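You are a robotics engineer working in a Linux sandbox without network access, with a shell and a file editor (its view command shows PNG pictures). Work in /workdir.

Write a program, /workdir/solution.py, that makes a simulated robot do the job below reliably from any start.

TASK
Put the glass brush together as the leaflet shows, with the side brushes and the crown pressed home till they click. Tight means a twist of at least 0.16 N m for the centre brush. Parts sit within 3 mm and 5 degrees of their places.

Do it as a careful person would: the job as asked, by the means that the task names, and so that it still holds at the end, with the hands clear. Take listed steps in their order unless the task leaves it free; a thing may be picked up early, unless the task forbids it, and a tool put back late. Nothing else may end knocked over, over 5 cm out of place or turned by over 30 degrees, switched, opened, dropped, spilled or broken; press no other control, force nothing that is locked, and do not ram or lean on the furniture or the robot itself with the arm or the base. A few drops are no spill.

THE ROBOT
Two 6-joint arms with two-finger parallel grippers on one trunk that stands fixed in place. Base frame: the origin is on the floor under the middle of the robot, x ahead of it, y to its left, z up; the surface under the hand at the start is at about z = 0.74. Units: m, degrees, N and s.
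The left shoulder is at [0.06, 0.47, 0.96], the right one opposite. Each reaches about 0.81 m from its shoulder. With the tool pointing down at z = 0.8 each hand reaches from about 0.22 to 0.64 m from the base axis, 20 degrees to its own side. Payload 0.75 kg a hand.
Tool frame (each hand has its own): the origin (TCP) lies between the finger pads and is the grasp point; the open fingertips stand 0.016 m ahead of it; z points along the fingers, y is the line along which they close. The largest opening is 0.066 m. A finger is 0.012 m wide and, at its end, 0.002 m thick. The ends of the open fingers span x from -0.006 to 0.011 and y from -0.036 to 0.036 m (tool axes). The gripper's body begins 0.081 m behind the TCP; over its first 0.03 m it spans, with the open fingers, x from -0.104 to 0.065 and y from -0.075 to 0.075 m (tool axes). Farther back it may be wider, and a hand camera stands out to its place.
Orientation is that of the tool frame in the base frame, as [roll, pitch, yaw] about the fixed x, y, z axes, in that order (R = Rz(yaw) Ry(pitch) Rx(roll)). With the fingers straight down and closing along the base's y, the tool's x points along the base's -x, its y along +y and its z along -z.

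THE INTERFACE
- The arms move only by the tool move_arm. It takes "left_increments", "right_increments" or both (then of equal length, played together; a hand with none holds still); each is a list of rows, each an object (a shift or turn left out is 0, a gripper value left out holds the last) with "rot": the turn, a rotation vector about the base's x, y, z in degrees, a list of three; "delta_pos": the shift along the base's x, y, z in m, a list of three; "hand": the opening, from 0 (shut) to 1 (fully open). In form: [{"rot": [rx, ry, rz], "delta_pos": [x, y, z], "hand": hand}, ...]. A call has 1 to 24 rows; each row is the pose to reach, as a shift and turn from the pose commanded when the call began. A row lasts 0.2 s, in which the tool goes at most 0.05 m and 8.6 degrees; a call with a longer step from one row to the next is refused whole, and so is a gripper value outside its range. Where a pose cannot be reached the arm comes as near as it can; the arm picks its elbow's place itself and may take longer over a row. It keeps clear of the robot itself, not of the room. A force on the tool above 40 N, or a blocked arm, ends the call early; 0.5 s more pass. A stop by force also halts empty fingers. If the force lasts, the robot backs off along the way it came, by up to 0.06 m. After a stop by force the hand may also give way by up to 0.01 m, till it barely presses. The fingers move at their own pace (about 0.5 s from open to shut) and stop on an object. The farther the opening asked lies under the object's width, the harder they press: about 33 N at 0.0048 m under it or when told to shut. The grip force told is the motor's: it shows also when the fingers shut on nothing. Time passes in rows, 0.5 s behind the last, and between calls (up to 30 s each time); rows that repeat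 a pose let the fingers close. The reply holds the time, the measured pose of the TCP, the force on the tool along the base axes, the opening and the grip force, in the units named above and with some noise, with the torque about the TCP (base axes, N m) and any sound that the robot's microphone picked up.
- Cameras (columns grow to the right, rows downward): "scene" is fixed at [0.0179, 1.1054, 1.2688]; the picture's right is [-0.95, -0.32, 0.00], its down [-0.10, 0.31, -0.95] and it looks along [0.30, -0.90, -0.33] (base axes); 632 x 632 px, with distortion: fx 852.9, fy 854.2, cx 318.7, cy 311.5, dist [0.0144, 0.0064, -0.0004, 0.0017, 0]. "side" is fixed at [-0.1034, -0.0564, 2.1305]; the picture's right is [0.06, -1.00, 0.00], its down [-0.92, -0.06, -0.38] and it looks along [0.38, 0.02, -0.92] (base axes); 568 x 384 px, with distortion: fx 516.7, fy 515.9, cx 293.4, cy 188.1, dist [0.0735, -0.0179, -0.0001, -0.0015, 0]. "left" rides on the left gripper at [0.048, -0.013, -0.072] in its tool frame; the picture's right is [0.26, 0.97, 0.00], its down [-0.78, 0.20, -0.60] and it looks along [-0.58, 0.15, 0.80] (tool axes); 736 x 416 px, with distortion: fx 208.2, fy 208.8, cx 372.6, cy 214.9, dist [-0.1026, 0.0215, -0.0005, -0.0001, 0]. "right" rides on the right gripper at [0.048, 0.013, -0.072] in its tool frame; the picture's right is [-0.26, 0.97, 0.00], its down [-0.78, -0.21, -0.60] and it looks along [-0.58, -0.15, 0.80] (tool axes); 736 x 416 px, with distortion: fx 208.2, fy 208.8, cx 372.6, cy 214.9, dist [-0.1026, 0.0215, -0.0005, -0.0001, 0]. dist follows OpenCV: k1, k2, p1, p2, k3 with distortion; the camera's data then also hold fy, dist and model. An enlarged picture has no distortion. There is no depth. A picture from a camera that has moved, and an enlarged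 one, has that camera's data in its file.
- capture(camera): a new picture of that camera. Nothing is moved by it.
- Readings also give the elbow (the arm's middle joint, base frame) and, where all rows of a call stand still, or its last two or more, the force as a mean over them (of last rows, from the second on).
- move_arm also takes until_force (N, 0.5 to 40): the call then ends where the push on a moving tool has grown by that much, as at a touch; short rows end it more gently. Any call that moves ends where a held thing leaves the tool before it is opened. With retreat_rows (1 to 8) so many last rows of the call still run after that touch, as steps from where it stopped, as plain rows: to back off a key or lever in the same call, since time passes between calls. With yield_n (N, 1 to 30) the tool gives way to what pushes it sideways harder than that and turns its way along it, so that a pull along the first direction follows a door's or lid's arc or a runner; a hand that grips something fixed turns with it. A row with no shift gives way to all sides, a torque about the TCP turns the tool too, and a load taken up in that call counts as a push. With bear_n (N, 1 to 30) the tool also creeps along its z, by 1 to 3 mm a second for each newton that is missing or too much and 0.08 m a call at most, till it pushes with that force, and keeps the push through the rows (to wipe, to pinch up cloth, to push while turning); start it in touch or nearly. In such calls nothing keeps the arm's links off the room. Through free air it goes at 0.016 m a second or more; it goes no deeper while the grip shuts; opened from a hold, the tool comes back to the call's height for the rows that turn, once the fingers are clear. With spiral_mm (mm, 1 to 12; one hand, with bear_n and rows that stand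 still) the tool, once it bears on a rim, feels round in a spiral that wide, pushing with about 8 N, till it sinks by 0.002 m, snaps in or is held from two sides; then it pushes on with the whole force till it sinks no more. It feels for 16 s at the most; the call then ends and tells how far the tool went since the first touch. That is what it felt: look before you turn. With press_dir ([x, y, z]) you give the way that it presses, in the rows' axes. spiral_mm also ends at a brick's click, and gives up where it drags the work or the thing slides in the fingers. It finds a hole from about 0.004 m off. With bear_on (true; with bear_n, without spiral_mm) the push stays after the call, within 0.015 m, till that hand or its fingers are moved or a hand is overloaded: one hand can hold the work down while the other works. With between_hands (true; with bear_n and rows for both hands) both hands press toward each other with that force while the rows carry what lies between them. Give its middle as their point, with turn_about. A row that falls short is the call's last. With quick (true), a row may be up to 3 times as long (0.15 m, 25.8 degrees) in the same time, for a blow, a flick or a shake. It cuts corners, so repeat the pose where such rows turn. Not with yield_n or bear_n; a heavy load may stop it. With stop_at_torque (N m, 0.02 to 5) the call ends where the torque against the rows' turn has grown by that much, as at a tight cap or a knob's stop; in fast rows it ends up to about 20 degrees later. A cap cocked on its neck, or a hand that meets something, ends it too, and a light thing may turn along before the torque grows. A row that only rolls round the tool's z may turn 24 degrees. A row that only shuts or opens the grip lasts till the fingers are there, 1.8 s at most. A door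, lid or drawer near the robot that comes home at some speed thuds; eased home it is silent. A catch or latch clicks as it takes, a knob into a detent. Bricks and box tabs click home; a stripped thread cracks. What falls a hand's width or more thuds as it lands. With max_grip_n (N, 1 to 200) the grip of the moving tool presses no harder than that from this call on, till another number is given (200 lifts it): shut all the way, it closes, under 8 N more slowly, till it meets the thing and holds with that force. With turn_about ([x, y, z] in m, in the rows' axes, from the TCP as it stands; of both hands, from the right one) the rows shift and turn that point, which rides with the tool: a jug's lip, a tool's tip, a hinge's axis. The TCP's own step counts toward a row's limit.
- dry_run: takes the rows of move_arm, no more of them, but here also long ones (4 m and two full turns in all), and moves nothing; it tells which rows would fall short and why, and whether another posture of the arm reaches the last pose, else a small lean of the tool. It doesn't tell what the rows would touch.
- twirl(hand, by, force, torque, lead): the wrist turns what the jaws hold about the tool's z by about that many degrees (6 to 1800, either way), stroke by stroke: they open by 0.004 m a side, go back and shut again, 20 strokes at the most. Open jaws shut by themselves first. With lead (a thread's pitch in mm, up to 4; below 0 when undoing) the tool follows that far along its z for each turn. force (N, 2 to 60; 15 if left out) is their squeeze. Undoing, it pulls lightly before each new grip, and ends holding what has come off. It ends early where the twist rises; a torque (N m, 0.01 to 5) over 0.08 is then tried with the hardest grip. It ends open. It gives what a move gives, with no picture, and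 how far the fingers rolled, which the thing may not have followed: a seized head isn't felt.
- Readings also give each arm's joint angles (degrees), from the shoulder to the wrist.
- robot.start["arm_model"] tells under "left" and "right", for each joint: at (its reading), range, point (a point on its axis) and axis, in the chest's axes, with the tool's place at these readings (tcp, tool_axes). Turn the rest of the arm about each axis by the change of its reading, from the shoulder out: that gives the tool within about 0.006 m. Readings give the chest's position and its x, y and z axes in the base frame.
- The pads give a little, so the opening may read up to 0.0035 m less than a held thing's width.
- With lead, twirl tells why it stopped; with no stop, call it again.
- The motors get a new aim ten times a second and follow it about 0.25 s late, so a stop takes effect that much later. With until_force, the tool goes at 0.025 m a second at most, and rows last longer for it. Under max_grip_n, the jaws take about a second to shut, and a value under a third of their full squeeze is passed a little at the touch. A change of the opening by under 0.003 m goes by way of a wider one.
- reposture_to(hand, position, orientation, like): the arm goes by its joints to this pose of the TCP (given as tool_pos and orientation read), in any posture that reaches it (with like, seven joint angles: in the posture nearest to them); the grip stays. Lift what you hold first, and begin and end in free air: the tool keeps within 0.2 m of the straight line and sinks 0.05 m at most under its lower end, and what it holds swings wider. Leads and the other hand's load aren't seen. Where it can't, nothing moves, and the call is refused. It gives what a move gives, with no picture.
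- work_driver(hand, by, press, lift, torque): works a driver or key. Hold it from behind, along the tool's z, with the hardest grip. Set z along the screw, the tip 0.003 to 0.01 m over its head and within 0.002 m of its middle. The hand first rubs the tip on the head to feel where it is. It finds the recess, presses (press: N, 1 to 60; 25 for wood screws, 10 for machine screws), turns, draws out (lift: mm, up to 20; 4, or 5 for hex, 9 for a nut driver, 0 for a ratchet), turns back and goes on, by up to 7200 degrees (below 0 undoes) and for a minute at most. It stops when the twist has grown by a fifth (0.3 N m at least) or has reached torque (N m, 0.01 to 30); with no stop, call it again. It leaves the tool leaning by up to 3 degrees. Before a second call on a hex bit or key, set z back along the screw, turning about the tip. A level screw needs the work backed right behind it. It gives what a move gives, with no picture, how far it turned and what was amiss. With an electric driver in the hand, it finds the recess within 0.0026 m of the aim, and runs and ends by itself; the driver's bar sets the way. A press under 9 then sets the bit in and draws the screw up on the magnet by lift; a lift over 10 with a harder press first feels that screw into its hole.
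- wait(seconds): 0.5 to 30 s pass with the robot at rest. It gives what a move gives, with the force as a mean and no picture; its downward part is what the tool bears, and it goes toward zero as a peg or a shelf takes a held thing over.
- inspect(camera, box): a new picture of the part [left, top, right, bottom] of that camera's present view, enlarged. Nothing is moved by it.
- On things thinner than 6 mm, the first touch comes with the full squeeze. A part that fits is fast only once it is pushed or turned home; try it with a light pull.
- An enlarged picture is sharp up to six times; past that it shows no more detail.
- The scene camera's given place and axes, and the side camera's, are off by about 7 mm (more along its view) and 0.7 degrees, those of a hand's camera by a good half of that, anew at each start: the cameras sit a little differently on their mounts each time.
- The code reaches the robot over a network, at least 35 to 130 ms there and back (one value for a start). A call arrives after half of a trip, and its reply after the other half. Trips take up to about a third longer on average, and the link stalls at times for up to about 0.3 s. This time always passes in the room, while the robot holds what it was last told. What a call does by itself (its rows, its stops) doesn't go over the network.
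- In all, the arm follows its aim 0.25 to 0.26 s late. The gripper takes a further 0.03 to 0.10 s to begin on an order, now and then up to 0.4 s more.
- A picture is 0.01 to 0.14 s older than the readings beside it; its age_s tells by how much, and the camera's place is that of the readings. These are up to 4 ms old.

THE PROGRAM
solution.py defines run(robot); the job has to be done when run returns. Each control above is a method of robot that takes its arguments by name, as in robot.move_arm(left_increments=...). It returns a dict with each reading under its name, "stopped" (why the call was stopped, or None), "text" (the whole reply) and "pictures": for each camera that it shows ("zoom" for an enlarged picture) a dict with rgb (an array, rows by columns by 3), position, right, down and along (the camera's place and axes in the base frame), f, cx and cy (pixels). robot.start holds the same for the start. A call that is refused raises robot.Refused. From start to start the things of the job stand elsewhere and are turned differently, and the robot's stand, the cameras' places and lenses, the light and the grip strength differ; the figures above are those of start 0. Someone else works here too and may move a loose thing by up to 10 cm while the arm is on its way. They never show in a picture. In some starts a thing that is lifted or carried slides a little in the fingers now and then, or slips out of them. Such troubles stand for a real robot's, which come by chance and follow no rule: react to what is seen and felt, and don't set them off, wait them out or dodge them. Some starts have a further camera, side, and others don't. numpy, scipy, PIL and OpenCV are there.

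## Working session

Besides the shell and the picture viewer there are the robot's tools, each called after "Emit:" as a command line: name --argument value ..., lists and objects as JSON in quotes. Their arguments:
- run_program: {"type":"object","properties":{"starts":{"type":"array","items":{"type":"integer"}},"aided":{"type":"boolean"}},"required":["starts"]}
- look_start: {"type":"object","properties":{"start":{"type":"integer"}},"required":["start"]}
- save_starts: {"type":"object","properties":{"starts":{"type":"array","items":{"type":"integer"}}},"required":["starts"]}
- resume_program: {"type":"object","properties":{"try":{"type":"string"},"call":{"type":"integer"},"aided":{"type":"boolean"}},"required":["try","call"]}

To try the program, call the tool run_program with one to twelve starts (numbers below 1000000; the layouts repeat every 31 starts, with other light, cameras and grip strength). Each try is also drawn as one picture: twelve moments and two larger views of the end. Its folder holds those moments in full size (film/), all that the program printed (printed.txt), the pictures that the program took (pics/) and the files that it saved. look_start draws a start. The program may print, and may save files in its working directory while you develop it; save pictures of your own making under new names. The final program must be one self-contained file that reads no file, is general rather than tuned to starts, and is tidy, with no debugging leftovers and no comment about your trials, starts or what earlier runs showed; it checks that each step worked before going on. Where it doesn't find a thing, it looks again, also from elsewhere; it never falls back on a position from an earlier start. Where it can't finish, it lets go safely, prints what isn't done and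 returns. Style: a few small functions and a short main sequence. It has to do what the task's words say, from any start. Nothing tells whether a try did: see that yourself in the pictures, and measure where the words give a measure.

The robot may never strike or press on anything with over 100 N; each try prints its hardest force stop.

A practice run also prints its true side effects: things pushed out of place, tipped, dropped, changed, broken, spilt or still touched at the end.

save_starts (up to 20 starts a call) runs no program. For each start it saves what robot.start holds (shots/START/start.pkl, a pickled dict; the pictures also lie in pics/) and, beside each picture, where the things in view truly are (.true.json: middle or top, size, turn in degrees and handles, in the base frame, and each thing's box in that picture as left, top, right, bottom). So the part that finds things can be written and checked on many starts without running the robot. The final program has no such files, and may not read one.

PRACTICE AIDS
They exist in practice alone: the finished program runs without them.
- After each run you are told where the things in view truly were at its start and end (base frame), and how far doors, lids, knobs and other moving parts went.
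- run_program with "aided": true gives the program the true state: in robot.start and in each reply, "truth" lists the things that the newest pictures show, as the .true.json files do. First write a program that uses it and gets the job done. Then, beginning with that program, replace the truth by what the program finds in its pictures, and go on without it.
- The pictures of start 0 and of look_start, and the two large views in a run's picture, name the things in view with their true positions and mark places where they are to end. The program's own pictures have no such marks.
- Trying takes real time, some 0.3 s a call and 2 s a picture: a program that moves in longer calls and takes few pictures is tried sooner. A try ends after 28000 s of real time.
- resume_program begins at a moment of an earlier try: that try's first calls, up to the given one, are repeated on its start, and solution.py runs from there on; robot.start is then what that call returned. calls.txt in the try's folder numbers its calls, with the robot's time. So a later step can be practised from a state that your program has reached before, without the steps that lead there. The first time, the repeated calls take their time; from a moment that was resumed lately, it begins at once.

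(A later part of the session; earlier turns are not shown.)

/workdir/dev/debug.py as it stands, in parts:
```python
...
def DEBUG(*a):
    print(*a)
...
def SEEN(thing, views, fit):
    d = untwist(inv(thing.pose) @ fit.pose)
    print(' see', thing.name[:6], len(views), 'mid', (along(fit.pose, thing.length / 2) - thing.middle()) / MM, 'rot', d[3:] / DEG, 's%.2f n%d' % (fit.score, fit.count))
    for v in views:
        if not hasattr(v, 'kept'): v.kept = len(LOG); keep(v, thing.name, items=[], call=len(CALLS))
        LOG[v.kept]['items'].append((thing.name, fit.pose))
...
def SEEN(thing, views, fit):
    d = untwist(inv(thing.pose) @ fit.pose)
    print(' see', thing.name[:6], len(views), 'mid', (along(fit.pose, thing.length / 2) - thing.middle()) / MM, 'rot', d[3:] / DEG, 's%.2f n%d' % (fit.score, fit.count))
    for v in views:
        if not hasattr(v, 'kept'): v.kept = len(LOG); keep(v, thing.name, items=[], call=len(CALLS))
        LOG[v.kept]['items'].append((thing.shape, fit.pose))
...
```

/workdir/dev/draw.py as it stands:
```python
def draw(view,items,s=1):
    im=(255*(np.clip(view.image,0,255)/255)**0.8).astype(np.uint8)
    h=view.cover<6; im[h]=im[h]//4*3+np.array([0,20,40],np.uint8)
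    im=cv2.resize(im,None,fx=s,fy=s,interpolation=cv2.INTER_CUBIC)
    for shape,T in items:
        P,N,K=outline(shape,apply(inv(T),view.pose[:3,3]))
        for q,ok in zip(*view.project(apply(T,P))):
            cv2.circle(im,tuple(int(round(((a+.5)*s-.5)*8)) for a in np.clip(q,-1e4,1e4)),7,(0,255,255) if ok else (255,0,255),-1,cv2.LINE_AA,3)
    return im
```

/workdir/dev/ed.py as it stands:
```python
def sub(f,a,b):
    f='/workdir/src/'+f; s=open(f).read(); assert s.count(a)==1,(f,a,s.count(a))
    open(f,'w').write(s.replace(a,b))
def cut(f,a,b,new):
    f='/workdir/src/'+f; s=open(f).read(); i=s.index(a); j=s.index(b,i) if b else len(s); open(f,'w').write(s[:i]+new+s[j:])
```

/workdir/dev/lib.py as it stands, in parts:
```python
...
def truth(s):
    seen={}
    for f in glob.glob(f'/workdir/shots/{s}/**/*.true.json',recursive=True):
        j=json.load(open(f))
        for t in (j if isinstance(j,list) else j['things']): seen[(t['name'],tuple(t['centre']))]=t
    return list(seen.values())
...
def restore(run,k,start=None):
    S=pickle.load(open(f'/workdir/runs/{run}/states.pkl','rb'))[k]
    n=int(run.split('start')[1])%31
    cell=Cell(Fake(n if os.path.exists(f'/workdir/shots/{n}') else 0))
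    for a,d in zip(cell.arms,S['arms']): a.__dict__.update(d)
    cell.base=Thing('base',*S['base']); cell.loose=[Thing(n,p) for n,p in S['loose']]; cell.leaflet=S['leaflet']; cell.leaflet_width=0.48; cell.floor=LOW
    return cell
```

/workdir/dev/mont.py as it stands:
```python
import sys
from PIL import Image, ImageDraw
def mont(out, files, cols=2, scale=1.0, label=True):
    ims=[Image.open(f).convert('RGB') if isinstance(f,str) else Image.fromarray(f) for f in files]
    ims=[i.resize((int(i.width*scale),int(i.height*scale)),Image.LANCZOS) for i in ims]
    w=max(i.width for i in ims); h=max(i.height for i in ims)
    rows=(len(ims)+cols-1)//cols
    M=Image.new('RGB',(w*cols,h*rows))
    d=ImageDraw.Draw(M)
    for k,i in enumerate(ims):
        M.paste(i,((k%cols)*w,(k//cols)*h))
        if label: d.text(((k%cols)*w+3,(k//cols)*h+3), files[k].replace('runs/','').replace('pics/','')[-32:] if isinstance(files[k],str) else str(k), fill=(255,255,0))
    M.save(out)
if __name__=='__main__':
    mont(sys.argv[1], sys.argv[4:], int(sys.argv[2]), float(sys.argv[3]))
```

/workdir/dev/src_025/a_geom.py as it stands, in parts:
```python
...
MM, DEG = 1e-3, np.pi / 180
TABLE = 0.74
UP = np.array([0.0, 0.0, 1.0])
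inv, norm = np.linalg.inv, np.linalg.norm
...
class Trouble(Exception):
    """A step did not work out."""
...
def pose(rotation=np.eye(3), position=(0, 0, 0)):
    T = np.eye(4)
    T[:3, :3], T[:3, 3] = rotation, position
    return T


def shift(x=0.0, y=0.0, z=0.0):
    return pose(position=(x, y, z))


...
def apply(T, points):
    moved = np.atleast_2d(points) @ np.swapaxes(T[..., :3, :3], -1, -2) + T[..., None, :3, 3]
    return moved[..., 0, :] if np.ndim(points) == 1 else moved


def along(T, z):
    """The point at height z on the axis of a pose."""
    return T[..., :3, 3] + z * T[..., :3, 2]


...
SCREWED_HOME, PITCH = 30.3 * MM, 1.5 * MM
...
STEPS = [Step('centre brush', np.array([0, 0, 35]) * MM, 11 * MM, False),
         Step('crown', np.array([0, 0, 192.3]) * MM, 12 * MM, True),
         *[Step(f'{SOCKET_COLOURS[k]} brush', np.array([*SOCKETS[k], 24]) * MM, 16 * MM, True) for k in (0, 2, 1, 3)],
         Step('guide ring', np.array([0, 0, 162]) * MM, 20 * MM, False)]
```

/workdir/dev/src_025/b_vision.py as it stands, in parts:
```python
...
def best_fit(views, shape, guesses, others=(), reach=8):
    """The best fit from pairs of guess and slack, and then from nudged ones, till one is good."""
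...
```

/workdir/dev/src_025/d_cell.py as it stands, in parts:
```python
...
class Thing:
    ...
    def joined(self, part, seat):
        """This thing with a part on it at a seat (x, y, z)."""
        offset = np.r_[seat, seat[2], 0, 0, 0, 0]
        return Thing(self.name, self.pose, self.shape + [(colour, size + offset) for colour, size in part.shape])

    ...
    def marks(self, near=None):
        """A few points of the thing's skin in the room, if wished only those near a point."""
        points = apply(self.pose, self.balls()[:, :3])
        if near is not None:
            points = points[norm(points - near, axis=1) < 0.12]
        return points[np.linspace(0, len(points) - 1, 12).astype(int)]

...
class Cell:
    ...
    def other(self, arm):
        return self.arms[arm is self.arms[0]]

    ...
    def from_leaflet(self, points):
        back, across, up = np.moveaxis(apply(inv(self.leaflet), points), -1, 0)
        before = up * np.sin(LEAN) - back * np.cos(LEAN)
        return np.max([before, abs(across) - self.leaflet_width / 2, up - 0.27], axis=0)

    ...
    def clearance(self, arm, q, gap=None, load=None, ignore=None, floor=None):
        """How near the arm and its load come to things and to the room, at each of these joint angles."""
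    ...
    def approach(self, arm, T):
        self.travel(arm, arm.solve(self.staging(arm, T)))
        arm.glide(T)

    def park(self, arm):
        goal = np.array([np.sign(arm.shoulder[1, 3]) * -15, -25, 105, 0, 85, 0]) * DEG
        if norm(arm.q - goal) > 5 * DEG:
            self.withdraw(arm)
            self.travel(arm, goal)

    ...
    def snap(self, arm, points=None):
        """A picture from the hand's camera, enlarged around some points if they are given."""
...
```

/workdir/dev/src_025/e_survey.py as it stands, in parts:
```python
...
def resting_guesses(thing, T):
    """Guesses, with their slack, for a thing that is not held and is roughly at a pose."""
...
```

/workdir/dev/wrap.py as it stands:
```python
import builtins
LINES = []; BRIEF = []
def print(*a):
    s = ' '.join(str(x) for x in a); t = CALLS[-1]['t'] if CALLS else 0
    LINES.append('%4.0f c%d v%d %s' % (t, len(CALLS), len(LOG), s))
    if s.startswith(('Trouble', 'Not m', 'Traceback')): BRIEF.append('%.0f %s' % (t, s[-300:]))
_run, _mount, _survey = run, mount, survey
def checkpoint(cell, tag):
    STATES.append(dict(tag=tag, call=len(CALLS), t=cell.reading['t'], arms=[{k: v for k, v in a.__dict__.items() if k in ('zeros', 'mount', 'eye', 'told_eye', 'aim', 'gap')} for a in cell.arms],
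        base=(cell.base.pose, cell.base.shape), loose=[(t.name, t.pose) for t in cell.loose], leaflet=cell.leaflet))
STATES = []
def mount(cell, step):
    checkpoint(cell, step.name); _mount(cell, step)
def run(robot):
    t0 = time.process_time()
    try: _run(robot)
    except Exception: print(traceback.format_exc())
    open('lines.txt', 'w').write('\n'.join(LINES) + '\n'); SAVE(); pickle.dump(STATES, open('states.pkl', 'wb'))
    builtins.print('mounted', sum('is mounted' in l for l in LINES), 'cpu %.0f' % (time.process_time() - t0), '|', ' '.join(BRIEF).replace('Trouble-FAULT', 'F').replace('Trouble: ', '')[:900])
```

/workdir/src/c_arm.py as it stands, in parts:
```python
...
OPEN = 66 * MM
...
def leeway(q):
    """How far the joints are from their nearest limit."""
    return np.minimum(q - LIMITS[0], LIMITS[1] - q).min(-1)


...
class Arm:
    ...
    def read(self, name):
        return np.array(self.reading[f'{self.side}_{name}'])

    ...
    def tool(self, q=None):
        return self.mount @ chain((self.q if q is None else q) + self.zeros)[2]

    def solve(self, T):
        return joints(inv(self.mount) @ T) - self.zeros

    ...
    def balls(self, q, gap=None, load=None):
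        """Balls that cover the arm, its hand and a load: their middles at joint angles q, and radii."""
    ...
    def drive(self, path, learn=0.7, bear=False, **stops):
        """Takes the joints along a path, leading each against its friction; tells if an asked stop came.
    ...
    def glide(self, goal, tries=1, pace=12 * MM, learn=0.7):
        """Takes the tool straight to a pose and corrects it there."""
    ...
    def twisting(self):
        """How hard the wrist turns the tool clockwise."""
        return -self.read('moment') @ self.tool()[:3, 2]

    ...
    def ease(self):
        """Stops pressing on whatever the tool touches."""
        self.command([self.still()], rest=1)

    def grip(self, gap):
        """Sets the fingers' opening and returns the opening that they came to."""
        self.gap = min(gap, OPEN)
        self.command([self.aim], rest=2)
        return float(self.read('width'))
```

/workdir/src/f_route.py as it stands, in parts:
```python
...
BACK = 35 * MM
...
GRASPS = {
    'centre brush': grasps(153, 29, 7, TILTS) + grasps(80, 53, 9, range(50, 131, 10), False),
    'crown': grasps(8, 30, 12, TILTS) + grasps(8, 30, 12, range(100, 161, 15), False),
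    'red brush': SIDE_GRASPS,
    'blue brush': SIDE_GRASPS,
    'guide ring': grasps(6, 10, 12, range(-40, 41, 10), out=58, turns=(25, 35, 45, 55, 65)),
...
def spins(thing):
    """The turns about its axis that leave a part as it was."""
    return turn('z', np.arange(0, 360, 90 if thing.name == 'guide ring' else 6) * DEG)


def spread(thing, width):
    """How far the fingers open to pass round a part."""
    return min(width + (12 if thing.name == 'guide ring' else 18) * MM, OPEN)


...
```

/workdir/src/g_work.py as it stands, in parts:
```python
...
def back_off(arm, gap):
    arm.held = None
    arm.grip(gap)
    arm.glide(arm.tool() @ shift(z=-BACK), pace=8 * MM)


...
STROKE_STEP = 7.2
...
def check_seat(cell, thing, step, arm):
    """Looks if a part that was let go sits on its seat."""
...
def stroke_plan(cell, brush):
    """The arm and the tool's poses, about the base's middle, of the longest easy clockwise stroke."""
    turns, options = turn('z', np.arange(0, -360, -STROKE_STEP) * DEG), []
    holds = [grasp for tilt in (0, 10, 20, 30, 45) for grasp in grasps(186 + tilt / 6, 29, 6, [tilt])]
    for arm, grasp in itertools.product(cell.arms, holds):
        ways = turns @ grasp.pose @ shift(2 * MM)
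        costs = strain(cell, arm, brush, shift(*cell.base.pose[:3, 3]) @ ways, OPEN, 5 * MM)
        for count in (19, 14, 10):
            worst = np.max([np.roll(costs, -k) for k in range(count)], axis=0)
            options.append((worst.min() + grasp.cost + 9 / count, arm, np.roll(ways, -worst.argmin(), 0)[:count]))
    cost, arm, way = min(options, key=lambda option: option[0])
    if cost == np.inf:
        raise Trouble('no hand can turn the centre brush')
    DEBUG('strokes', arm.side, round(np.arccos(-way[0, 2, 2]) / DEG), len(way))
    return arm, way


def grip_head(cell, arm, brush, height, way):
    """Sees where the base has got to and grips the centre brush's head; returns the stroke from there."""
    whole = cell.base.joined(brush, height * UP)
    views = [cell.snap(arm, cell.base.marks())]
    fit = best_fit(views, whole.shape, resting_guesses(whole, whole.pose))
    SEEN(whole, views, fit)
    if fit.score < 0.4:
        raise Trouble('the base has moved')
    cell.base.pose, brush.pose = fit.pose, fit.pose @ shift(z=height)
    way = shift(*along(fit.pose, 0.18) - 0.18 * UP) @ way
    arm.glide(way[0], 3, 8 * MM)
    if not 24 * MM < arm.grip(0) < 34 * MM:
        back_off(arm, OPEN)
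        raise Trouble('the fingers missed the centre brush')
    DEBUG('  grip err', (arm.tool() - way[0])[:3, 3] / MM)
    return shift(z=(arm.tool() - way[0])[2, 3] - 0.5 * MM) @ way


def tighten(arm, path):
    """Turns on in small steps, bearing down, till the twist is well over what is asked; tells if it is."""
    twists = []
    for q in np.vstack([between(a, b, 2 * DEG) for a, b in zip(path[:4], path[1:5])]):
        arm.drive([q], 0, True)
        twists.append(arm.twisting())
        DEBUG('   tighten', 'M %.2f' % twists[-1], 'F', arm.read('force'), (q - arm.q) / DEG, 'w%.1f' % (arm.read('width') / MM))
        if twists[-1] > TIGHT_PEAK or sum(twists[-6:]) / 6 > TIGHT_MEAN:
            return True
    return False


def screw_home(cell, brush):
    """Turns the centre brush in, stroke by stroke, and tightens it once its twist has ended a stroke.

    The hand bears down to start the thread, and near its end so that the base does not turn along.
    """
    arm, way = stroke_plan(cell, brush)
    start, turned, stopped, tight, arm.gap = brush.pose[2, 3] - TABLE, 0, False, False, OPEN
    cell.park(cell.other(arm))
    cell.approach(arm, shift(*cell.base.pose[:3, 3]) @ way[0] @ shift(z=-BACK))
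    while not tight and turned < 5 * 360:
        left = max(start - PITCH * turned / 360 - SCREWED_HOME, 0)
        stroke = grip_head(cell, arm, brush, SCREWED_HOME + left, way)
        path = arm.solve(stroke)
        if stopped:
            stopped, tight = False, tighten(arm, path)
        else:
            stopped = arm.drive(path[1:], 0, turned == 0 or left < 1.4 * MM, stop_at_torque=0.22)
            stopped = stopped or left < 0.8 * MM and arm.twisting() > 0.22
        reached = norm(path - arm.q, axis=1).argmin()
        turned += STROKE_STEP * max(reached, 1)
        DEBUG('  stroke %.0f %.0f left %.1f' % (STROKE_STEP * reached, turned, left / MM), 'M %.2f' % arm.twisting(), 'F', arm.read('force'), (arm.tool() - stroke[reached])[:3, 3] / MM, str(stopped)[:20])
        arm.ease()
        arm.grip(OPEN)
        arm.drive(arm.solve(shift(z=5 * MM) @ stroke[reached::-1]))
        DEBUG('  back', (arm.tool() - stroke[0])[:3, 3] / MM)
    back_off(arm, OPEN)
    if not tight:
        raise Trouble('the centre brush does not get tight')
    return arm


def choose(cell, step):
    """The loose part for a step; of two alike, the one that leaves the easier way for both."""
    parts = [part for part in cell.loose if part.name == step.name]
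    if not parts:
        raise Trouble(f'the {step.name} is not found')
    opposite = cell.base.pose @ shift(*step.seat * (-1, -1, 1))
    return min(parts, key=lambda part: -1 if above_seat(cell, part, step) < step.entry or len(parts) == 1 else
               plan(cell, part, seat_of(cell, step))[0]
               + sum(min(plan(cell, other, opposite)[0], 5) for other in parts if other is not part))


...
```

```bash
cd /workdir; grep -v "TRUE.*brush base" runs/028_start17/lines.txt | sed 's/.name.: .centre brush., .centre.: //; s/, .tilt.*//' | cut -c1-150
```

```text
   0 c0 v0 strokes left 30 14
 414 c3 v0       TRUE {[0.496, 0.028, 0.862], 'yaw': 141.0
 414 c3 v0  see base 1 mid [-0.3  0.4  0.5] rot [ 0.1  0.2 -0. ] s0.75 n317
 418 c5 v1   grip err [ 0.4  0.8 -0.8]
 424 c6 v1 stroke 13 M 0.13 [-9.8  9.1  0. ] [ 0.5  2.  -0. ] [-0.   0.8 -1.4 -0.3  1.  -0.2] None
 431 c9 v1       TRUE {[0.496, 0.028, 0.861], 'yaw': 49.0
 431 c9 v1  see base 1 mid [-0.2 -0.1 -0.1] rot [-0.  0.  0.] s0.74 n361
 437 c13 v2   grip err [-0.1  1.4  4.2]
 441 c14 v2 stroke 13 M 0.11 [-14.6  13.5  -3.7] [2.3 3.2 0.5] [-0.2  0.6 -1.  -0.5  0.7  0. ] None
 448 c17 v2       TRUE {[0.498, 0.029, 0.861], 'yaw': -43.0
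 448 c17 v2  see base 1 mid [2.  0.7 0.3] rot [-0.   0.  -1.2] s0.75 n363
 454 c21 v3   grip err [0.4 1.2 1.8]
 460 c22 v3 stroke 13 M 0.16 [-9.7  9.  -0.1] [1.6 2.4 0.3] [-0.1  0.6 -1.  -0.4  0.8  0. ] None
 467 c25 v3       TRUE {[0.499, 0.03, 0.86], 'yaw': -137.0
 467 c25 v3  see base 1 mid [ 1.1  0.8 -0. ] rot [-0.  -0.  -0.9] s0.75 n368
 471 c27 v4   grip err [0.4 0.3 0.4]
 477 c28 v4 stroke 13 M 0.10 [-9.8  9.  -0.1] [ 1.2  1.8 -0.1] [-0.   0.7 -1.2 -0.4  1.  -0. ] None
 484 c31 v4       TRUE {[0.5, 0.03, 0.86], 'yaw': 130.0
 484 c31 v4  see base 1 mid [ 0.9 -0.1 -0.1] rot [ 0.   0.  -0.7] s0.75 n366
 490 c35 v5   grip err [-0.2  1.2  1.6]
 495 c36 v5 stroke 13 M 0.08 [-11.7  12.    0.9] [3.4 3.6 0.2] [-0.3  0.3 -0.4 -0.5  0.4 -0.2] None
 502 c39 v5       TRUE {[0.502, 0.031, 0.86], 'yaw': 35.0
 502 c39 v5  see base 1 mid [ 2.6  1.3 -0. ] rot [ 0.  -0.  -2.1] s0.77 n361
 506 c42 v6   grip err [0.1 0.9 0.5]
 512 c43 v6 stroke 13 M 0.08 [-12.8  12.3   0.2] [0.5 2.1 0.1] [-0.   1.  -1.7 -0.3  1.2 -0.2] None
 518 c46 v6       TRUE {[0.502, 0.031, 0.859], 'yaw': -58.0
 518 c46 v6  see base 1 mid [-0.1 -0.1 -0.2] rot [ 0. -0.  0.] s0.78 n365
 525 c50 v7   grip err [0.6 0.8 1.4]
 531 c51 v7 stroke 13 M 0.19 [-7.6  6.1  0.1] [0.8 2.1 0. ] [-0.1  1.  -1.9 -0.2  1.4 -0. ] None
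 538 c54 v7       TRUE {[0.503, 0.031, 0.859], 'yaw': -151.0
 538 c54 v7  see base 1 mid [-0.1  0.1  0.2] rot [ 0.  -0.  -0.1] s0.75 n361
 544 c58 v8   grip err [1.  0.8 1.4]
 550 c59 v8 stroke 13 M 0.08 [10.  -6.6  4. ] [1.3 1.7 0.1] [-0.1  0.6 -1.1 -0.4  0.9  0.1] None
 556 c62 v8       TRUE {[0.503, 0.031, 0.859], 'yaw': 117.0
 556 c62 v8  see base 1 mid [ 0.6 -0.1 -0. ] rot [-0.   0.  -0.3] s0.76 n364
 563 c66 v9   grip err [ 1.1  1.1 -0.6]
 570 c67 v9 stroke 13 M 0.04 [ 7.7 -5.7  2.5] [ 0.6  1.3 -0.1] [-0.1  0.5 -0.9 -0.1  0.7 -0.1] None
 576 c70 v9       TRUE {[0.503, 0.031, 0.858], 'yaw': 24.0
 576 c70 v9  see base 1 mid [ 0.1  0.1 -0.1] rot [ 0. -0.  0.] s0.75 n366
 579 c72 v10   grip err [0.1 0.9 1.1]
 586 c73 v10 stroke 13 M 0.13 [-5.4  5.7  0.2] [1.9 2.4 0.1] [-0.2  0.6 -1.1 -0.2  0.8 -0.1] None
 592 c76 v10       TRUE {[0.504, 0.031, 0.858], 'yaw': -70.0
 592 c76 v10  see base 1 mid [1.3 0.4 0.1] rot [-0.   0.1 -1.1] s0.76 n360
 598 c80 v11   grip err [0.1 0.9 2.2]
 604 c81 v11 stroke 13 M -0.01 [-9.3  9.2 -0.6] [1.3 1.8 0.1] [-0.2  0.   0.  -0.2 -0.1 -0.3] None
 611 c84 v11       TRUE {[0.504, 0.031, 0.857], 'yaw': -164.0
 611 c84 v11  see base 1 mid [ 0.3 -0.2 -0.2] rot [ 0.  -0.  -0.2] s0.76 n368
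 617 c88 v12   grip err [-0.2  1.1  0.1]
 620 c89 v12 stroke 10 M -0.07 [12.1 -9.3  7.4] [3.2 1.2 0.1] [ 0.1  0.5 -0.9 -1.3  1.7  3.1] stopped in row 12 (left hand): the torque grew by the am
 626 c92 v12       TRUE {[0.507, 0.03, 0.857], 'yaw': 132.0
 626 c92 v12  see base 1 mid [ 2.8 -1.5 -0. ] rot [-0.  -0.  -6.9] s0.76 n316
 632 c96 v13   grip err [-0.4  0.8 -1.8]
 634 c97 v13 stroke 1 M -0.12 [-13.8  20.8  -1.8] [0.9 4.  0.3] [-0.2 -0.3  0.8 -0.1 -1.5  0.9] stopped in row 3 (left hand): the torque grew by the a
 638 c100 v13       TRUE {[0.507, 0.033, 0.857], 'yaw': 130.0
 638 c100 v13  see base 1 mid [0.4 2.7 0.2] rot [-0.   0.   0.5] s0.75 n371
 644 c104 v14   grip err [-0.4  1.2  0.8]
 645 c105 v14 stroke 0 M -0.18 [-12.6  20.   -0.2] [0.5 3.4 0.7] [-0.6  1.8 -3.2  0.9  2.5 -2.8] stopped in row 3 (left hand): the torque grew by the 
 649 c108 v14       TRUE {[0.508, 0.035, 0.857], 'yaw': 130.0
```

```bash
cd /workdir; export PYTHONPATH=$PYTHONPATH:dev; python3 - <<'E'
from ed import *
f='g_work.py'
cut(f,'def grip_head','def tighten','''def grip_head(cell, arm, brush, height, way):
    """Sees where the base has got to and grips the centre brush's head; returns the joints' stroke from there."""
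    arm.glide(shift(*cell.base.pose[:3, 3]) @ way[0])
    whole = cell.base.joined(brush, height * UP)
    views = [cell.snap(arm, cell.base.marks())]
    fit = best_fit(views, whole.shape, resting_guesses(whole, whole.pose))
    SEEN(whole, views, fit)
    if fit.score < 0.4:
        raise Trouble('the base has moved')
    cell.base.pose, brush.pose = fit.pose, fit.pose @ shift(z=height)
    way = shift(*along(fit.pose, 0.18) - 0.18 * UP) @ way
    for _ in range(3):
        arm.glide(way[0], 4, 8 * MM)
        if 24 * MM < arm.grip(0) < 34 * MM:
            DEBUG('  grip err', (arm.tool() - way[0])[:3, 3] / MM)
            return arm.solve(shift(z=(arm.tool() - way[0])[2, 3] - 0.5 * MM) @ way)
        arm.grip(OPEN)
    back_off(arm, OPEN)
    raise Trouble('the fingers missed the centre brush')


''')
cut(f,'def screw_home','def choose','''def screw_home(cell, brush):
    """Turns the centre brush in, stroke by stroke, and tightens it once its twist has ended a stroke.

    Near the thread's end the hand bears down, so that the base does not turn along. It tightens
    with the forearm unrolled, where bearing down does not push the base aside.
    """
    arm, way = stroke_plan(cell, brush)
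    unrolled = abs(arm.solve(shift(*cell.base.pose[:3, 3]) @ way[1:-3])[:, 3]).argmin()
    start, turned, stopped, arm.gap = (inv(cell.base.pose) @ brush.pose)[2, 3], 0, False, OPEN
    cell.park(cell.other(arm))
    cell.approach(arm, shift(*cell.base.pose[:3, 3]) @ way[0] @ shift(z=-BACK))
    while turned < 5 * 360:
        left = max(start - PITCH * turned / 360 - SCREWED_HOME, 0)
        path = grip_head(cell, arm, brush, SCREWED_HOME + left, way[unrolled:] if stopped else way)
        if stopped and tighten(arm, path):
            arm.ease()
            back_off(arm, OPEN)
            return arm
        if stopped:
            stopped = False
        elif left < 0.9 * MM:
            stopped = arm.drive(path[1:], 0, True, stop_at_torque=0.22) or arm.twisting() > 0.22
        else:
            stopped = arm.drive(path[1:], 0, stop_at_torque=0.15)
        turned += STROKE_STEP * max(norm(path - arm.q, axis=1).argmin(), 1)
        DEBUG('  stroke %.0f left %.1f' % (turned, left / MM), 'M %.2f' % arm.twisting(), 'F', arm.read('force'), str(stopped)[:20])
        arm.ease()
        arm.grip(OPEN)
    back_off(arm, OPEN)
    raise Trouble('the centre brush does not get tight')


''')
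sub(f,"OPEN, 5 * MM)","OPEN, 0)")
E
cat > /tmp/x.py <<'E'
BENCH = ('023_start17', 108)
def experiment(cell, brush):
    step = STEPS[0]._replace(seat=np.array([0, 0, SCREWED_HOME]))
    check_seat(cell, brush, step, screw_home(cell, brush))
E
dev/build.sh dev/wrap.py dev/bench.py /tmp/x.py
```

```text
(no output)
```

Emit:
resume_program --try "023_start17" --call 143 --aided true

```text
start 17: the program ran to its end; ended at 683 s after 133 calls; force stops 0; side effects: none; picture: runs/029_start17/film.png
truly, at the start (base frame, m): brush base middle [0.496, 0.028, 0.763], turned -6.0 degrees; guide ring middle [0.523, -0.276, 0.753], turned -179.0 degrees; centre brush middle [0.559, -0.158, 0.827], turned 96.0 degrees; crown brush middle [0.444, -0.451, 0.757], turned 5.0 degrees; side brush middle [0.441, 0.367, 0.819], turned 124.0 degrees; side brush middle [0.566, 0.23, 0.819], turned 91.0 degrees; side brush middle [0.458, 0.257, 0.771], turned -126.0 degrees; side brush middle [0.529, 0.346, 0.819], turned 101.0 degrees; side brush board middle [0.435, 0.24, 0.753], turned -90.0 degrees; centre brush board middle [0.419, -0.29, 0.752], turned -84.0 degrees; glass brush leaflet middle [0.755, 0.036, 0.873], turned -74.0 degrees
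truly, at the end (base frame, m): brush base middle [0.511, 0.033, 0.763], turned -18.0 degrees; guide ring middle [0.523, -0.276, 0.753], turned -179.0 degrees; centre brush middle [0.511, 0.033, 0.857], turned 115.0 degrees; crown brush middle [0.444, -0.451, 0.757], turned 5.0 degrees; side brush middle [0.441, 0.367, 0.819], turned 124.0 degrees; side brush middle [0.566, 0.23, 0.819], turned 91.0 degrees; side brush middle [0.458, 0.257, 0.771], turned -126.0 degrees; side brush middle [0.529, 0.346, 0.819], turned 101.0 degrees; side brush board middle [0.435, 0.24, 0.753], turned -90.0 degrees; glass brush leaflet middle [0.755, 0.036, 0.873], turned -74.0 degrees; centre brush board middle [0.419, -0.29, 0.752], turned -84.0 degrees
mounted 0 cpu 7 |
```

```bash
cd /workdir; grep -v "TRUE.*brush base" runs/029_start17/lines.txt | sed 's/.name.: .centre brush., .centre.: //; s/, .tilt.*//' | cut -c1-150
```

```text
   0 c0 v0 strokes left 30 14
 415 c4 v0       TRUE {[0.496, 0.028, 0.862], 'yaw': 141.0
 415 c4 v0  see base 1 mid [-0.5  0.3  0.6] rot [ 0.1  0.3 -0. ] s0.77 n366
 423 c9 v1   grip err [0.1 0.9 1.7]
 428 c10 v1   stroke 94 left 4.3 M 0.05 F [-3.6  4.3 -0.9] None
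 436 c13 v1       TRUE {[0.496, 0.028, 0.861], 'yaw': 48.0
 436 c13 v1  see base 1 mid [0.7 0.2 0.1] rot [-0.  -0.1 -0.4] s0.75 n362
 440 c15 v2   grip err [0.5 1.  0.5]
 444 c16 v2   stroke 187 left 4.0 M 0.02 F [-15.6  13.8  -3.2] None
 452 c19 v2       TRUE {[0.498, 0.029, 0.861], 'yaw': -47.0
 452 c19 v2  see base 1 mid [1.2 0.5 0.1] rot [-0.   0.  -0.9] s0.76 n367
 455 c21 v3   grip err [0.1 1.  1.1]
 459 c22 v3   stroke 281 left 3.6 M -0.01 F [-13.3  11.7  -0.7] None
 467 c25 v3       TRUE {[0.499, 0.029, 0.86], 'yaw': -141.0
 467 c25 v3  see base 1 mid [ 0.8  0.4 -0.2] rot [ 0.  -0.  -0.7] s0.75 n366
 475 c30 v4   grip err [ 1.2  1.  -1.9]
 482 c31 v4   stroke 374 left 3.2 M -0.01 F [-12.6  10.7  -1.3] None
 489 c34 v4       TRUE {[0.499, 0.029, 0.86], 'yaw': 125.0
 489 c34 v4  see base 1 mid [-0.2 -0.3 -0. ] rot [-0. -0. -0.] s0.76 n366
 497 c39 v5   grip err [0.9 0.9 1.7]
 503 c40 v5   stroke 468 left 2.8 M 0.05 F [-15.9  14.9  -1.9] None
 511 c43 v5       TRUE {[0.498, 0.029, 0.86], 'yaw': 32.0
 511 c43 v5  see base 1 mid [ 0.3  0.1 -0.1] rot [ 0. -0.  0.] s0.75 n361
 514 c45 v6   grip err [-0.5  1.   0.1]
 520 c46 v6   stroke 562 left 2.4 M 0.07 F [-4.3  4.6 -0.2] None
 527 c49 v6       TRUE {[0.5, 0.03, 0.859], 'yaw': -62.0
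 527 c49 v6  see base 1 mid [1.7 0.9 0.2] rot [ 0.   0.  -1.5] s0.78 n375
 532 c52 v7   grip err [ 0.9  0.  -0.2]
 538 c53 v7   stroke 655 left 2.0 M 0.07 F [-14.   11.   -1.1] None
 546 c56 v7       TRUE {[0.5, 0.03, 0.859], 'yaw': -155.0
 546 c56 v7  see base 1 mid [-0.1 -0.  -0.2] rot [-0.  -0.1  0.1] s0.76 n366
 550 c58 v8   grip err [0.5 0.7 0.7]
 556 c59 v8   stroke 749 left 1.6 M 0.01 F [ 16.3 -12.7   5. ] None
 564 c62 v8       TRUE {[0.501, 0.03, 0.859], 'yaw': 111.0
 564 c62 v8  see base 1 mid [0.8 0.1 0. ] rot [ 0.   0.1 -0.4] s0.75 n362
 570 c66 v9   grip err [ 1.2  0.8 -0.4]
 576 c67 v9   stroke 842 left 1.2 M 0.25 F [ 3.4 -2.8  1.1] None
 584 c70 v9       TRUE {[0.501, 0.03, 0.858], 'yaw': 18.0
 584 c70 v9  see base 1 mid [-0.4 -0.2 -0.1] rot [-0.  0.  0.] s0.76 n367
 592 c75 v10   grip err [0.6 0.7 0.5]
 596 c76 v10   stroke 936 left 0.8 M 0.00 F [-6.   9.1  9.9] False
 604 c79 v10       TRUE {[0.504, 0.031, 0.858], 'yaw': -77.0
 604 c79 v10  see base 1 mid [ 3.5  1.2 -0.1] rot [-0.  -0.  -2.4] s0.76 n368
 611 c84 v11   grip err [1.7 0.3 2.4]
 617 c85 v11   stroke 1030 left 0.4 M 0.07 F [-8.   8.7  9.1] False
 625 c88 v11       TRUE {[0.508, 0.033, 0.857], 'yaw': -171.0
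 625 c88 v11  see base 1 mid [3.5 1.4 0.3] rot [-0.1  0.  -2.7] s0.76 n373
 633 c93 v12   grip err [ 0.   1.2 -1.2]
 637 c94 v12   stroke 1102 left 0.1 M -0.07 F [11.  -9.   7.4] stopped in row 11 (l
 641 c97 v12       TRUE {[0.511, 0.033, 0.857], 'yaw': 119.0
 641 c97 v12  see base 1 mid [3.8 1.  0.1] rot [ 0.1 -0.  -2.4] s0.73 n353
 649 c102 v13   grip err [ 2.2 -0.5  1.6]
 650 c103 v13    tighten M 0.05 F [ 3.  -5.4  2. ] [-0.  -0.1  0.1 -0.3  0.5  0.7] w28.5
 652 c104 v13    tighten M 0.13 F [-10.8  10.9   3.1] [-0.  -0.2  0.2 -0.3  0.4  0.6] w28.5
 653 c105 v13    tighten M 0.11 F [ 5.  -7.1  7.4] [-0.  -0.   0.1 -0.3  0.5  0.8] w28.5
 655 c106 v13    tighten M 0.13 F [-11.3  10.    6.4] [-0.  -0.1  0.2 -0.2  0.5  0.7] w28.5
 656 c107 v13    tighten M 0.16 F [-5.2  2.9  7.6] [-0.1  0.  -0.1 -0.1  0.9  0.6] w28.5
 658 c108 v13    tighten M 0.27 F [-12.8  11.8   4.4] [-0.1 -0.1  0.1  0.2  0.6  0.9] w28.5
 659 c109 v13    tighten M 0.32 F [-8.4  7.   4.4] [-0.2 -0.1  0.1  0.3  0.6  1.1] w28.6
 660 c110 v13    tighten M 0.48 F [-12.4  10.7   5.6] [-0.1 -0.  -0.1  0.2  0.9  1.8] w28.6
 673 c115 v13       TRUE {[0.511, 0.033, 0.857], 'yaw': 115.0
 683 c117 v13       TRUE {[0.511, 0.033, 0.857], 'yaw': 115.0
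 683 c117 v13  see base 2 mid [-0.  -0.3  0.2] rot [-0.  -0.2  0. ] s0.71 n622
 683 c117 v15  see centre 2 mid [-0.1 -0.1 -0.5] rot [ 0.   0.2 -0. ] s0.58 n590
 683 c117 v15   above seat -0.5
```

```bash
cd /workdir; export PYTHONPATH=$PYTHONPATH:dev; python3 - <<'E'
import glob,re,collections
D=collections.defaultdict(list)
for f in sorted(glob.glob('runs/0[12][0-9]_start*/lines.txt')):
    if int(f[5:8])<18: continue
    L=open(f).read().split('\n')
    for a,b in zip(L,L[1:]):
        if 'above seat' in a:
            k=b.split(None,3)[3][:22] if b else ''
            D[k].append(float(a.split()[-1]))
for k,v in D.items(): print(k,len(v),min(v),max(v),sorted(v)[-4:])
E
grep -vE 'tighten|stroke |miss' runs/023_start19/lines.txt | cut -c1-150 | sed -n '1,12p;40,100p'
```

```text
strokes right 0 19 24 -1.2 0.2 [0.1, 0.1, 0.2, 0.2]
The centre brush is mo 35 -0.5 2.0 [0.3, 0.3, 0.4, 2.0]
The crown is mounted. 33 0.1 2.1 [1.2, 1.2, 1.4, 2.1]
The red brush is mount 64 0.1 1.5 [0.9, 0.9, 1.0, 1.5]
The blue brush is moun 62 -0.3 0.8 [0.5, 0.6, 0.6, 0.8]
The guide ring is moun 31 -0.4 0.7 [0.3, 0.3, 0.6, 0.7]
strokes right 20 19 4 -0.6 0.1 [-0.6, -0.3, 0.1, 0.1]
strokes right 30 14 3 -0.7 0.1 [-0.7, -0.0, 0.1]
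strokes left 30 14 3 -0.4 -0.2 [-0.4, -0.3, -0.2]
see red br 1 mid [-1.6 1 0.5 0.5 [0.5]
see crown 1 mid [ 0.4  1 0.9 0.9 [0.9]
see crown 1 mid [-0.   1 0.8 0.8 [0.8]
see crown 1 mid [ 0.7  1 0.6 0.6 [0.6]
see red br 1 mid [ 0.3 1 0.6 0.6 [0.6]
Trouble: the crown is  6 4.0 4.9 [4.7, 4.9, 4.9, 4.9]
strokes right 30 19 1 -0.0 -0.0 [-0.0]
 2 -0.5 0.0 [-0.5, 0.0]
 200 c50 v0 calib [0.8 0.6 0.7 0.4 0.3 0.5] max [2.6 1.2 1.8 1.1 0.8 1.1] last [0.1 0.6] x 1.4
 278 c68 v8  find base 8 [ 361.7 -153.1  760.6] up1.00 s0.79 1049
 278 c68 v8  find centre 8 [ 565.8 -263.5  766.9] up-0.01 s0.48 556
 278 c68 v8  find crown 8 [ 317.9 -421.   768. ] up1.00 s0.43 119
 278 c68 v8  find red br 8 [ 516.1 -102.4  764.1] up-0.02 s0.62 573
 278 c68 v8  find red br 8 [573.6  33.2 763.1] up0.02 s0.62 476
 278 c68 v8  find blue b 8 [390.9 121.8 771.1] up0.01 s0.56 523
 278 c68 v8  find blue b 8 [360.7 206.3 818.1] up1.00 s0.52 333
 278 c68 v8  find guide  8 [ 459.3 -526.8  753.3] up0.99 s0.81 877
 317 c71 v8  find centre 2 [ 565.4 -263.8  766.4] up-0.00 s0.58 332
 317 c71 v10 take centre brush right 100 False
 330 c74 v10  see centre 1 mid [0.1 1.2 0.2] rot [ 0.   0.1 -0. ] s0.61 n249
 703 c214 v30  find crown 2 [ 317.6 -419.8  766.5] up1.00 s0.80 174
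 703 c214 v32 take crown right 5 True
 714 c217 v32  see crown 1 mid [ 1.  -0.3 -0.5] rot [ 0.  0. -0.] s0.65 n65
 720 c221 v33   grip t720 [1.1 1.3 0.8] F [ 3.5 -0.1  0.1] w30.8 
 755 c230 v33  see crown 2 mid [0.8 2.1 3.1] rot [-1.8  3.2  0.1] s0.65 n115
 755 c230 v35  see base 2 mid [-0.8 -0.  -0.3] rot [-0.  -0.1 -0.1] s0.66 n842
 761 c233 v35   dip t761 [ 0.5 -0.5 -4.8] F [-3.8 -4.5 -2.8] w29.6 
 762 c234 v35   down t762 [ 0.4 -0.3  1.2] F [ 4.2  2.3 -1.5] w29.8 heard: snap
 790 c243 v35  see base 2 mid [ 0.   0.6 -0.3] rot [ 0.1 -0.2 -0. ] s0.62 n829
 790 c243 v37  see crown 2 mid [ 0.5 -0.7  1. ] rot [0.5 0.1 0. ] s0.77 n205
 790 c243 v37   above seat 1.0
 790 c243 v37 The crown is mounted.
 813 c248 v37  find red br 2 [ 517.  -102.5  763.5] up0.00 s0.67 340
 813 c248 v39 take red brush right 50 True
 826 c251 v39  see red br 1 mid [-0.5  0.3 -0.1] rot [ 0.  -0.2  0. ] s0.61 n118
 833 c255 v40   grip t833 [0.5 0.7 1.2] F [-6.7 -1.6  0.1] w16.6 
 868 c264 v40  see red br 2 mid [-0.8 -0.7  0.1] rot [0.1 0.3 0. ] s0.69 n386
 868 c264 v42  see base 2 mid [-0.4 -0.2  0.6] rot [-0.1  0.3  0.1] s0.66 n1279
 884 c274 v42   dip t884 [ 0.5 -0.3 -4.6] F [2.7 0.6 0.3] w16.6 
 886 c275 v42   down t886 [-0.3  0.3  1.3] F [-4.8 -1.5  0.2] w16.6 
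 887 c276 v42   press t887 [-0.1  0.4  1.4] F [-6.1 -2.3  1.6] w16.6 
 888 c277 v42   press t888 [-0.1  0.5  1.3] F [-1.8 -2.1  4.8] w16.6 
 890 c278 v42   press t890 [-0.1  0.5  0.8] F [-1.6 -2.4  6.4] w16.6 heard: snap
 920 c287 v42  see base 2 mid [ 0.3 -0.   0.1] rot [ 0.  -0.1  0. ] s0.59 n1165
 920 c287 v44  see red br 2 mid [-0.1 -0.4  0.2] rot [-0.1  0.1 -0. ] s0.65 n404
 920 c287 v44   above seat 0.2
 920 c287 v44 The red brush is mounted.
 931 c289 v44  find red br 2 [572.4  31.9 763.5] up0.01 s0.70 335
 945 c292 v46  find blue b 2 [391.1 122.  771.4] up0.00 s0.67 327
 945 c292 v48 take blue brush left 90 True
 954 c295 v48  see blue b 1 mid [-0.3 -0.3 -0.7] rot [ 0.1 -0.1  0. ] s0.72 n153
 961 c299 v49   grip t961 [-0.7  0.7 -0.9] F [-2.9  4.3 -1.1] w16.4 
 963 c300 v49 put down [[-1.   0.1 -0. ]
 [ 0.5  0.   0.8]] cost 3.6
 977 c306 v49 Trouble: no hand could get at the red brush.
1052 c324 v57  find base 8 [ 361.5 -155.3  855.8] up1.00 s0.68 1815
1052 c324 v57  find red br 8 [575.6  31.4 762.4] up0.02 s0.60 373
1052 c324 v57  find blue b 8 [401.8 -14.2 775.2] up-0.15 s0.14 116
1052 c324 v57  find blue b 8 [360.2 205.1 819.3] up1.00 s0.52 379
1052 c324 v57  find blue b 8 [361.1 205.1 819.2] up1.00 s0.58 259
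1052 c324 v57  find blue b 8 [385.9 -21.2 766.6] up0.12 s0.57 489
1052 c324 v57  find guide  8 [ 459.6 -526.9  752.8] up0.99 s0.74 901
1080 c328 v57  find red br 2 [572.2  32.5 763.4] up0.00 s0.67 337
1090 c330 v59  find blue b 2 [385.5 -21.1 768.8] up0.11 s0.61 325
1090 c330 v61 take blue brush left 70 True
1100 c333 v61  see blue b 1 mid [ 0.  -0.1 -0.3] rot [-0.  0.  0.] s0.76 n162
1107 c337 v62   grip t1107 [ 0.8 -2.6  3.9] F [-4.5  7.4  3.5] w16.6 
1110 c339 v62 put down [[-1.  -0.1 -0. ]
 [ 0.5  0.1  0.8]] cost 3.3
1125 c345 v62 Trouble: no hand could get at the red brush.
1196 c363 v70  find base 8 [ 361.3 -154.9  854.4] up1.00 s0.71 1583
1196 c363 v70  find red br 8 [575.   33.  761.4] up0.02 s0.61 435
1196 c363 v70  find blue b 8 [360.7 206.6 818.4] up1.00 s0.55 378
1196 c363 v70  find blue b 8 [409.1  52.6 770.8] up-0.01 s0.56 384
1196 c363 v70  find guide  8 [ 459.6 -527.4  751.7] up1.00 s0.77 712
1219 c367 v70  find red br 2 [572.8  32.2 763.1] up0.00 s0.70 334
1231 c370 v72  find blue b 2 [408.4  53.4 770.6] up-0.00 s0.64 324
1231 c370 v74 take blue brush left 90 True
1242 c373 v74  see blue b 1 mid [ 0.3  0.2 -0.1] rot [ 0.1 -0.1  0. ] s0.69 n192
1248 c377 v75   grip t1248 [ 1.3 -2.7  3.1] F [ 2.9 -3.3  2.2] w16.8 
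1251 c378 v75 put down [[ 1.   0.  -0.1]
```

Emit:
look_start --start 19

```text
t: 0.0
left_tool_pos: [0.3512, 0.0401, 0.9692]
left_orientation: [179.3, -0.5, 179.9]
left_force: [-0.5, -1.6, -0.6]
left_moment: [0.06, -0.03, -0.03]
left_width: 0.066
left_gripper_force: 0.1
left_joint angles: [55.9, 35.4, 0.0, 54.8, 0.1, 90.7, 55.7]
left_elbow: [0.1849, 0.2859, 1.1699]
right_tool_pos: [0.4075, -0.3642, 1.0328]
right_orientation: [-179.9, -0.5, -179.9]
right_force: [0.1, -0.3, 0.3]
right_moment: [0.02, -0.01, -0.01]
right_width: 0.066
right_gripper_force: 0.1
right_joint angles: [16.9, 1.2, 0.0, 93.8, 0.1, 85.5, 16.7]
right_elbow: [0.1231, -0.451, 1.2591]
chest position: [0.0001, -0.0, 0.9599]
chest axes: [[1.0, 0.0, 0.0], [0.0, 1.0, 0.0], [0.0, 0.0, 1.0]]
pictures: runs/030_start19/pics/000_scene.png, runs/030_start19/pics/000_right.png, runs/030_start19/pics/000_left.png, runs/030_start19/pics/000_side.png
```

View /workdir/runs/030_start19/pics/000_side.png

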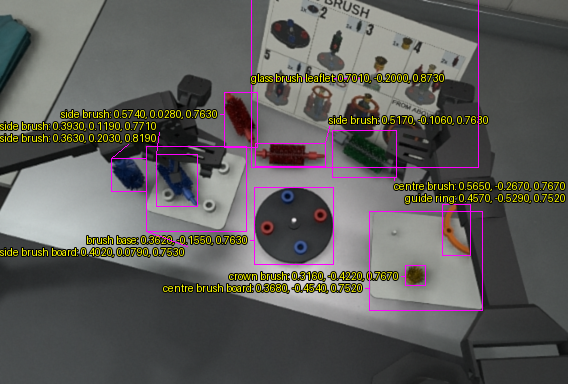

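View /workdir/runs/030_start19/pics/000_scene.png

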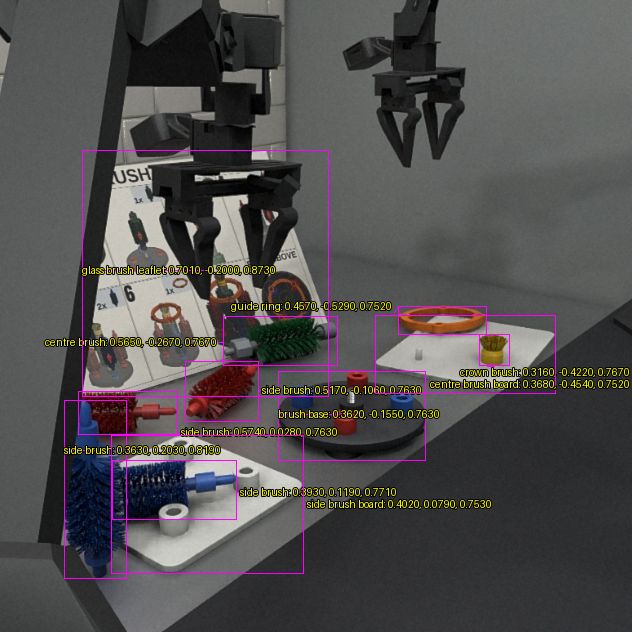

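```bash
cd /workdir; export PYTHONPATH=$PYTHONPATH:dev; cat > /tmp/g.py <<'E'
from lib import *
cell=restore('023_start19',3)
print('leaflet',cell.leaflet[:3,3],np.arctan2(cell.leaflet[1,0],cell.leaflet[0,0])/DEG)
for t in truth(19): print(t['name'],t['centre'],t.get('size'),t['yaw'])
th=[t for t in cell.loose if t.name=='red brush'][0]
print(th.pose, 'to leaflet', cell.from_leaflet(apply(th.pose,th.balls()[:,:3])).min())
for arm in cell.arms:
  for g in GRASPS[th.name]:
    T=th.pose@spins(th)@g.pose
    q=arm.solve(np.array([T,T@shift(z=-BACK),shift(z=0.05)@T]))
    sl=leeway(q).min(0); ok=(sl>1*DEG)&(abs(T[:,2,1])<0.3)
    if ok.any():
        gap=spread(th,g.width)
        fr=cell.clearance(arm,q[:,ok],gap,ignore=th,floor=TABLE-4*MM).min(0)
        k=fr.argmax(); P,R=arm.balls(q[0,ok][k],gap)
        print(arm.side,g.mounts,round(np.arccos(-g.pose[2,2])/DEG),ok.sum(),'best free %.1f'%(fr.max()/MM),'leaflet %.1f'%((cell.from_leaflet(P)-R).min()/MM),'floor %.1f'%((P[:,2]-R-TABLE).min()/MM),'slack %.0f'%(sl[ok][k]/DEG),T[ok][k][:3,2])
E
python3 /tmp/g.py
```

```text
leaflet [ 0.6  -0.19  0.74] -10.0
[[ 0.66  0.02 -0.75  0.63]
 [-0.75  0.01 -0.66  0.09]
 [-0.    1.    0.02  0.76]
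 [ 0.    0.    0.    1.  ]] to leaflet 0.025757860660024893
right True 25 1 best free -47.6 leaflet 77.9 floor -33.0 slack 6 [ 0.73  0.53 -0.43]
right True 25 1 best free -46.2 leaflet 78.0 floor -7.3 slack 7 [ 0.73  0.53 -0.43]
right True 30 1 best free -35.7 leaflet 78.1 floor -19.9 slack 2 [ 0.71  0.49 -0.51]
right True 30 1 best free -36.2 leaflet 78.2 floor 1.6 slack 1 [ 0.71  0.49 -0.51]
right True 45 1 best free -38.5 leaflet 78.9 floor 10.4 slack 3 [ 0.62  0.35 -0.71]
right True 45 1 best free -37.3 leaflet 78.9 floor 10.6 slack 4 [ 0.62  0.35 -0.71]
right True 50 1 best free -31.1 leaflet 79.1 floor 10.4 slack 6 [ 0.57  0.3  -0.76]
right True 50 5 best free -18.7 leaflet 75.6 floor 10.5 slack 7 [ 0.36  0.54 -0.76]
right True 60 5 best free -4.6 leaflet 75.3 floor 10.6 slack 4 [ 0.24  0.46 -0.86]
```

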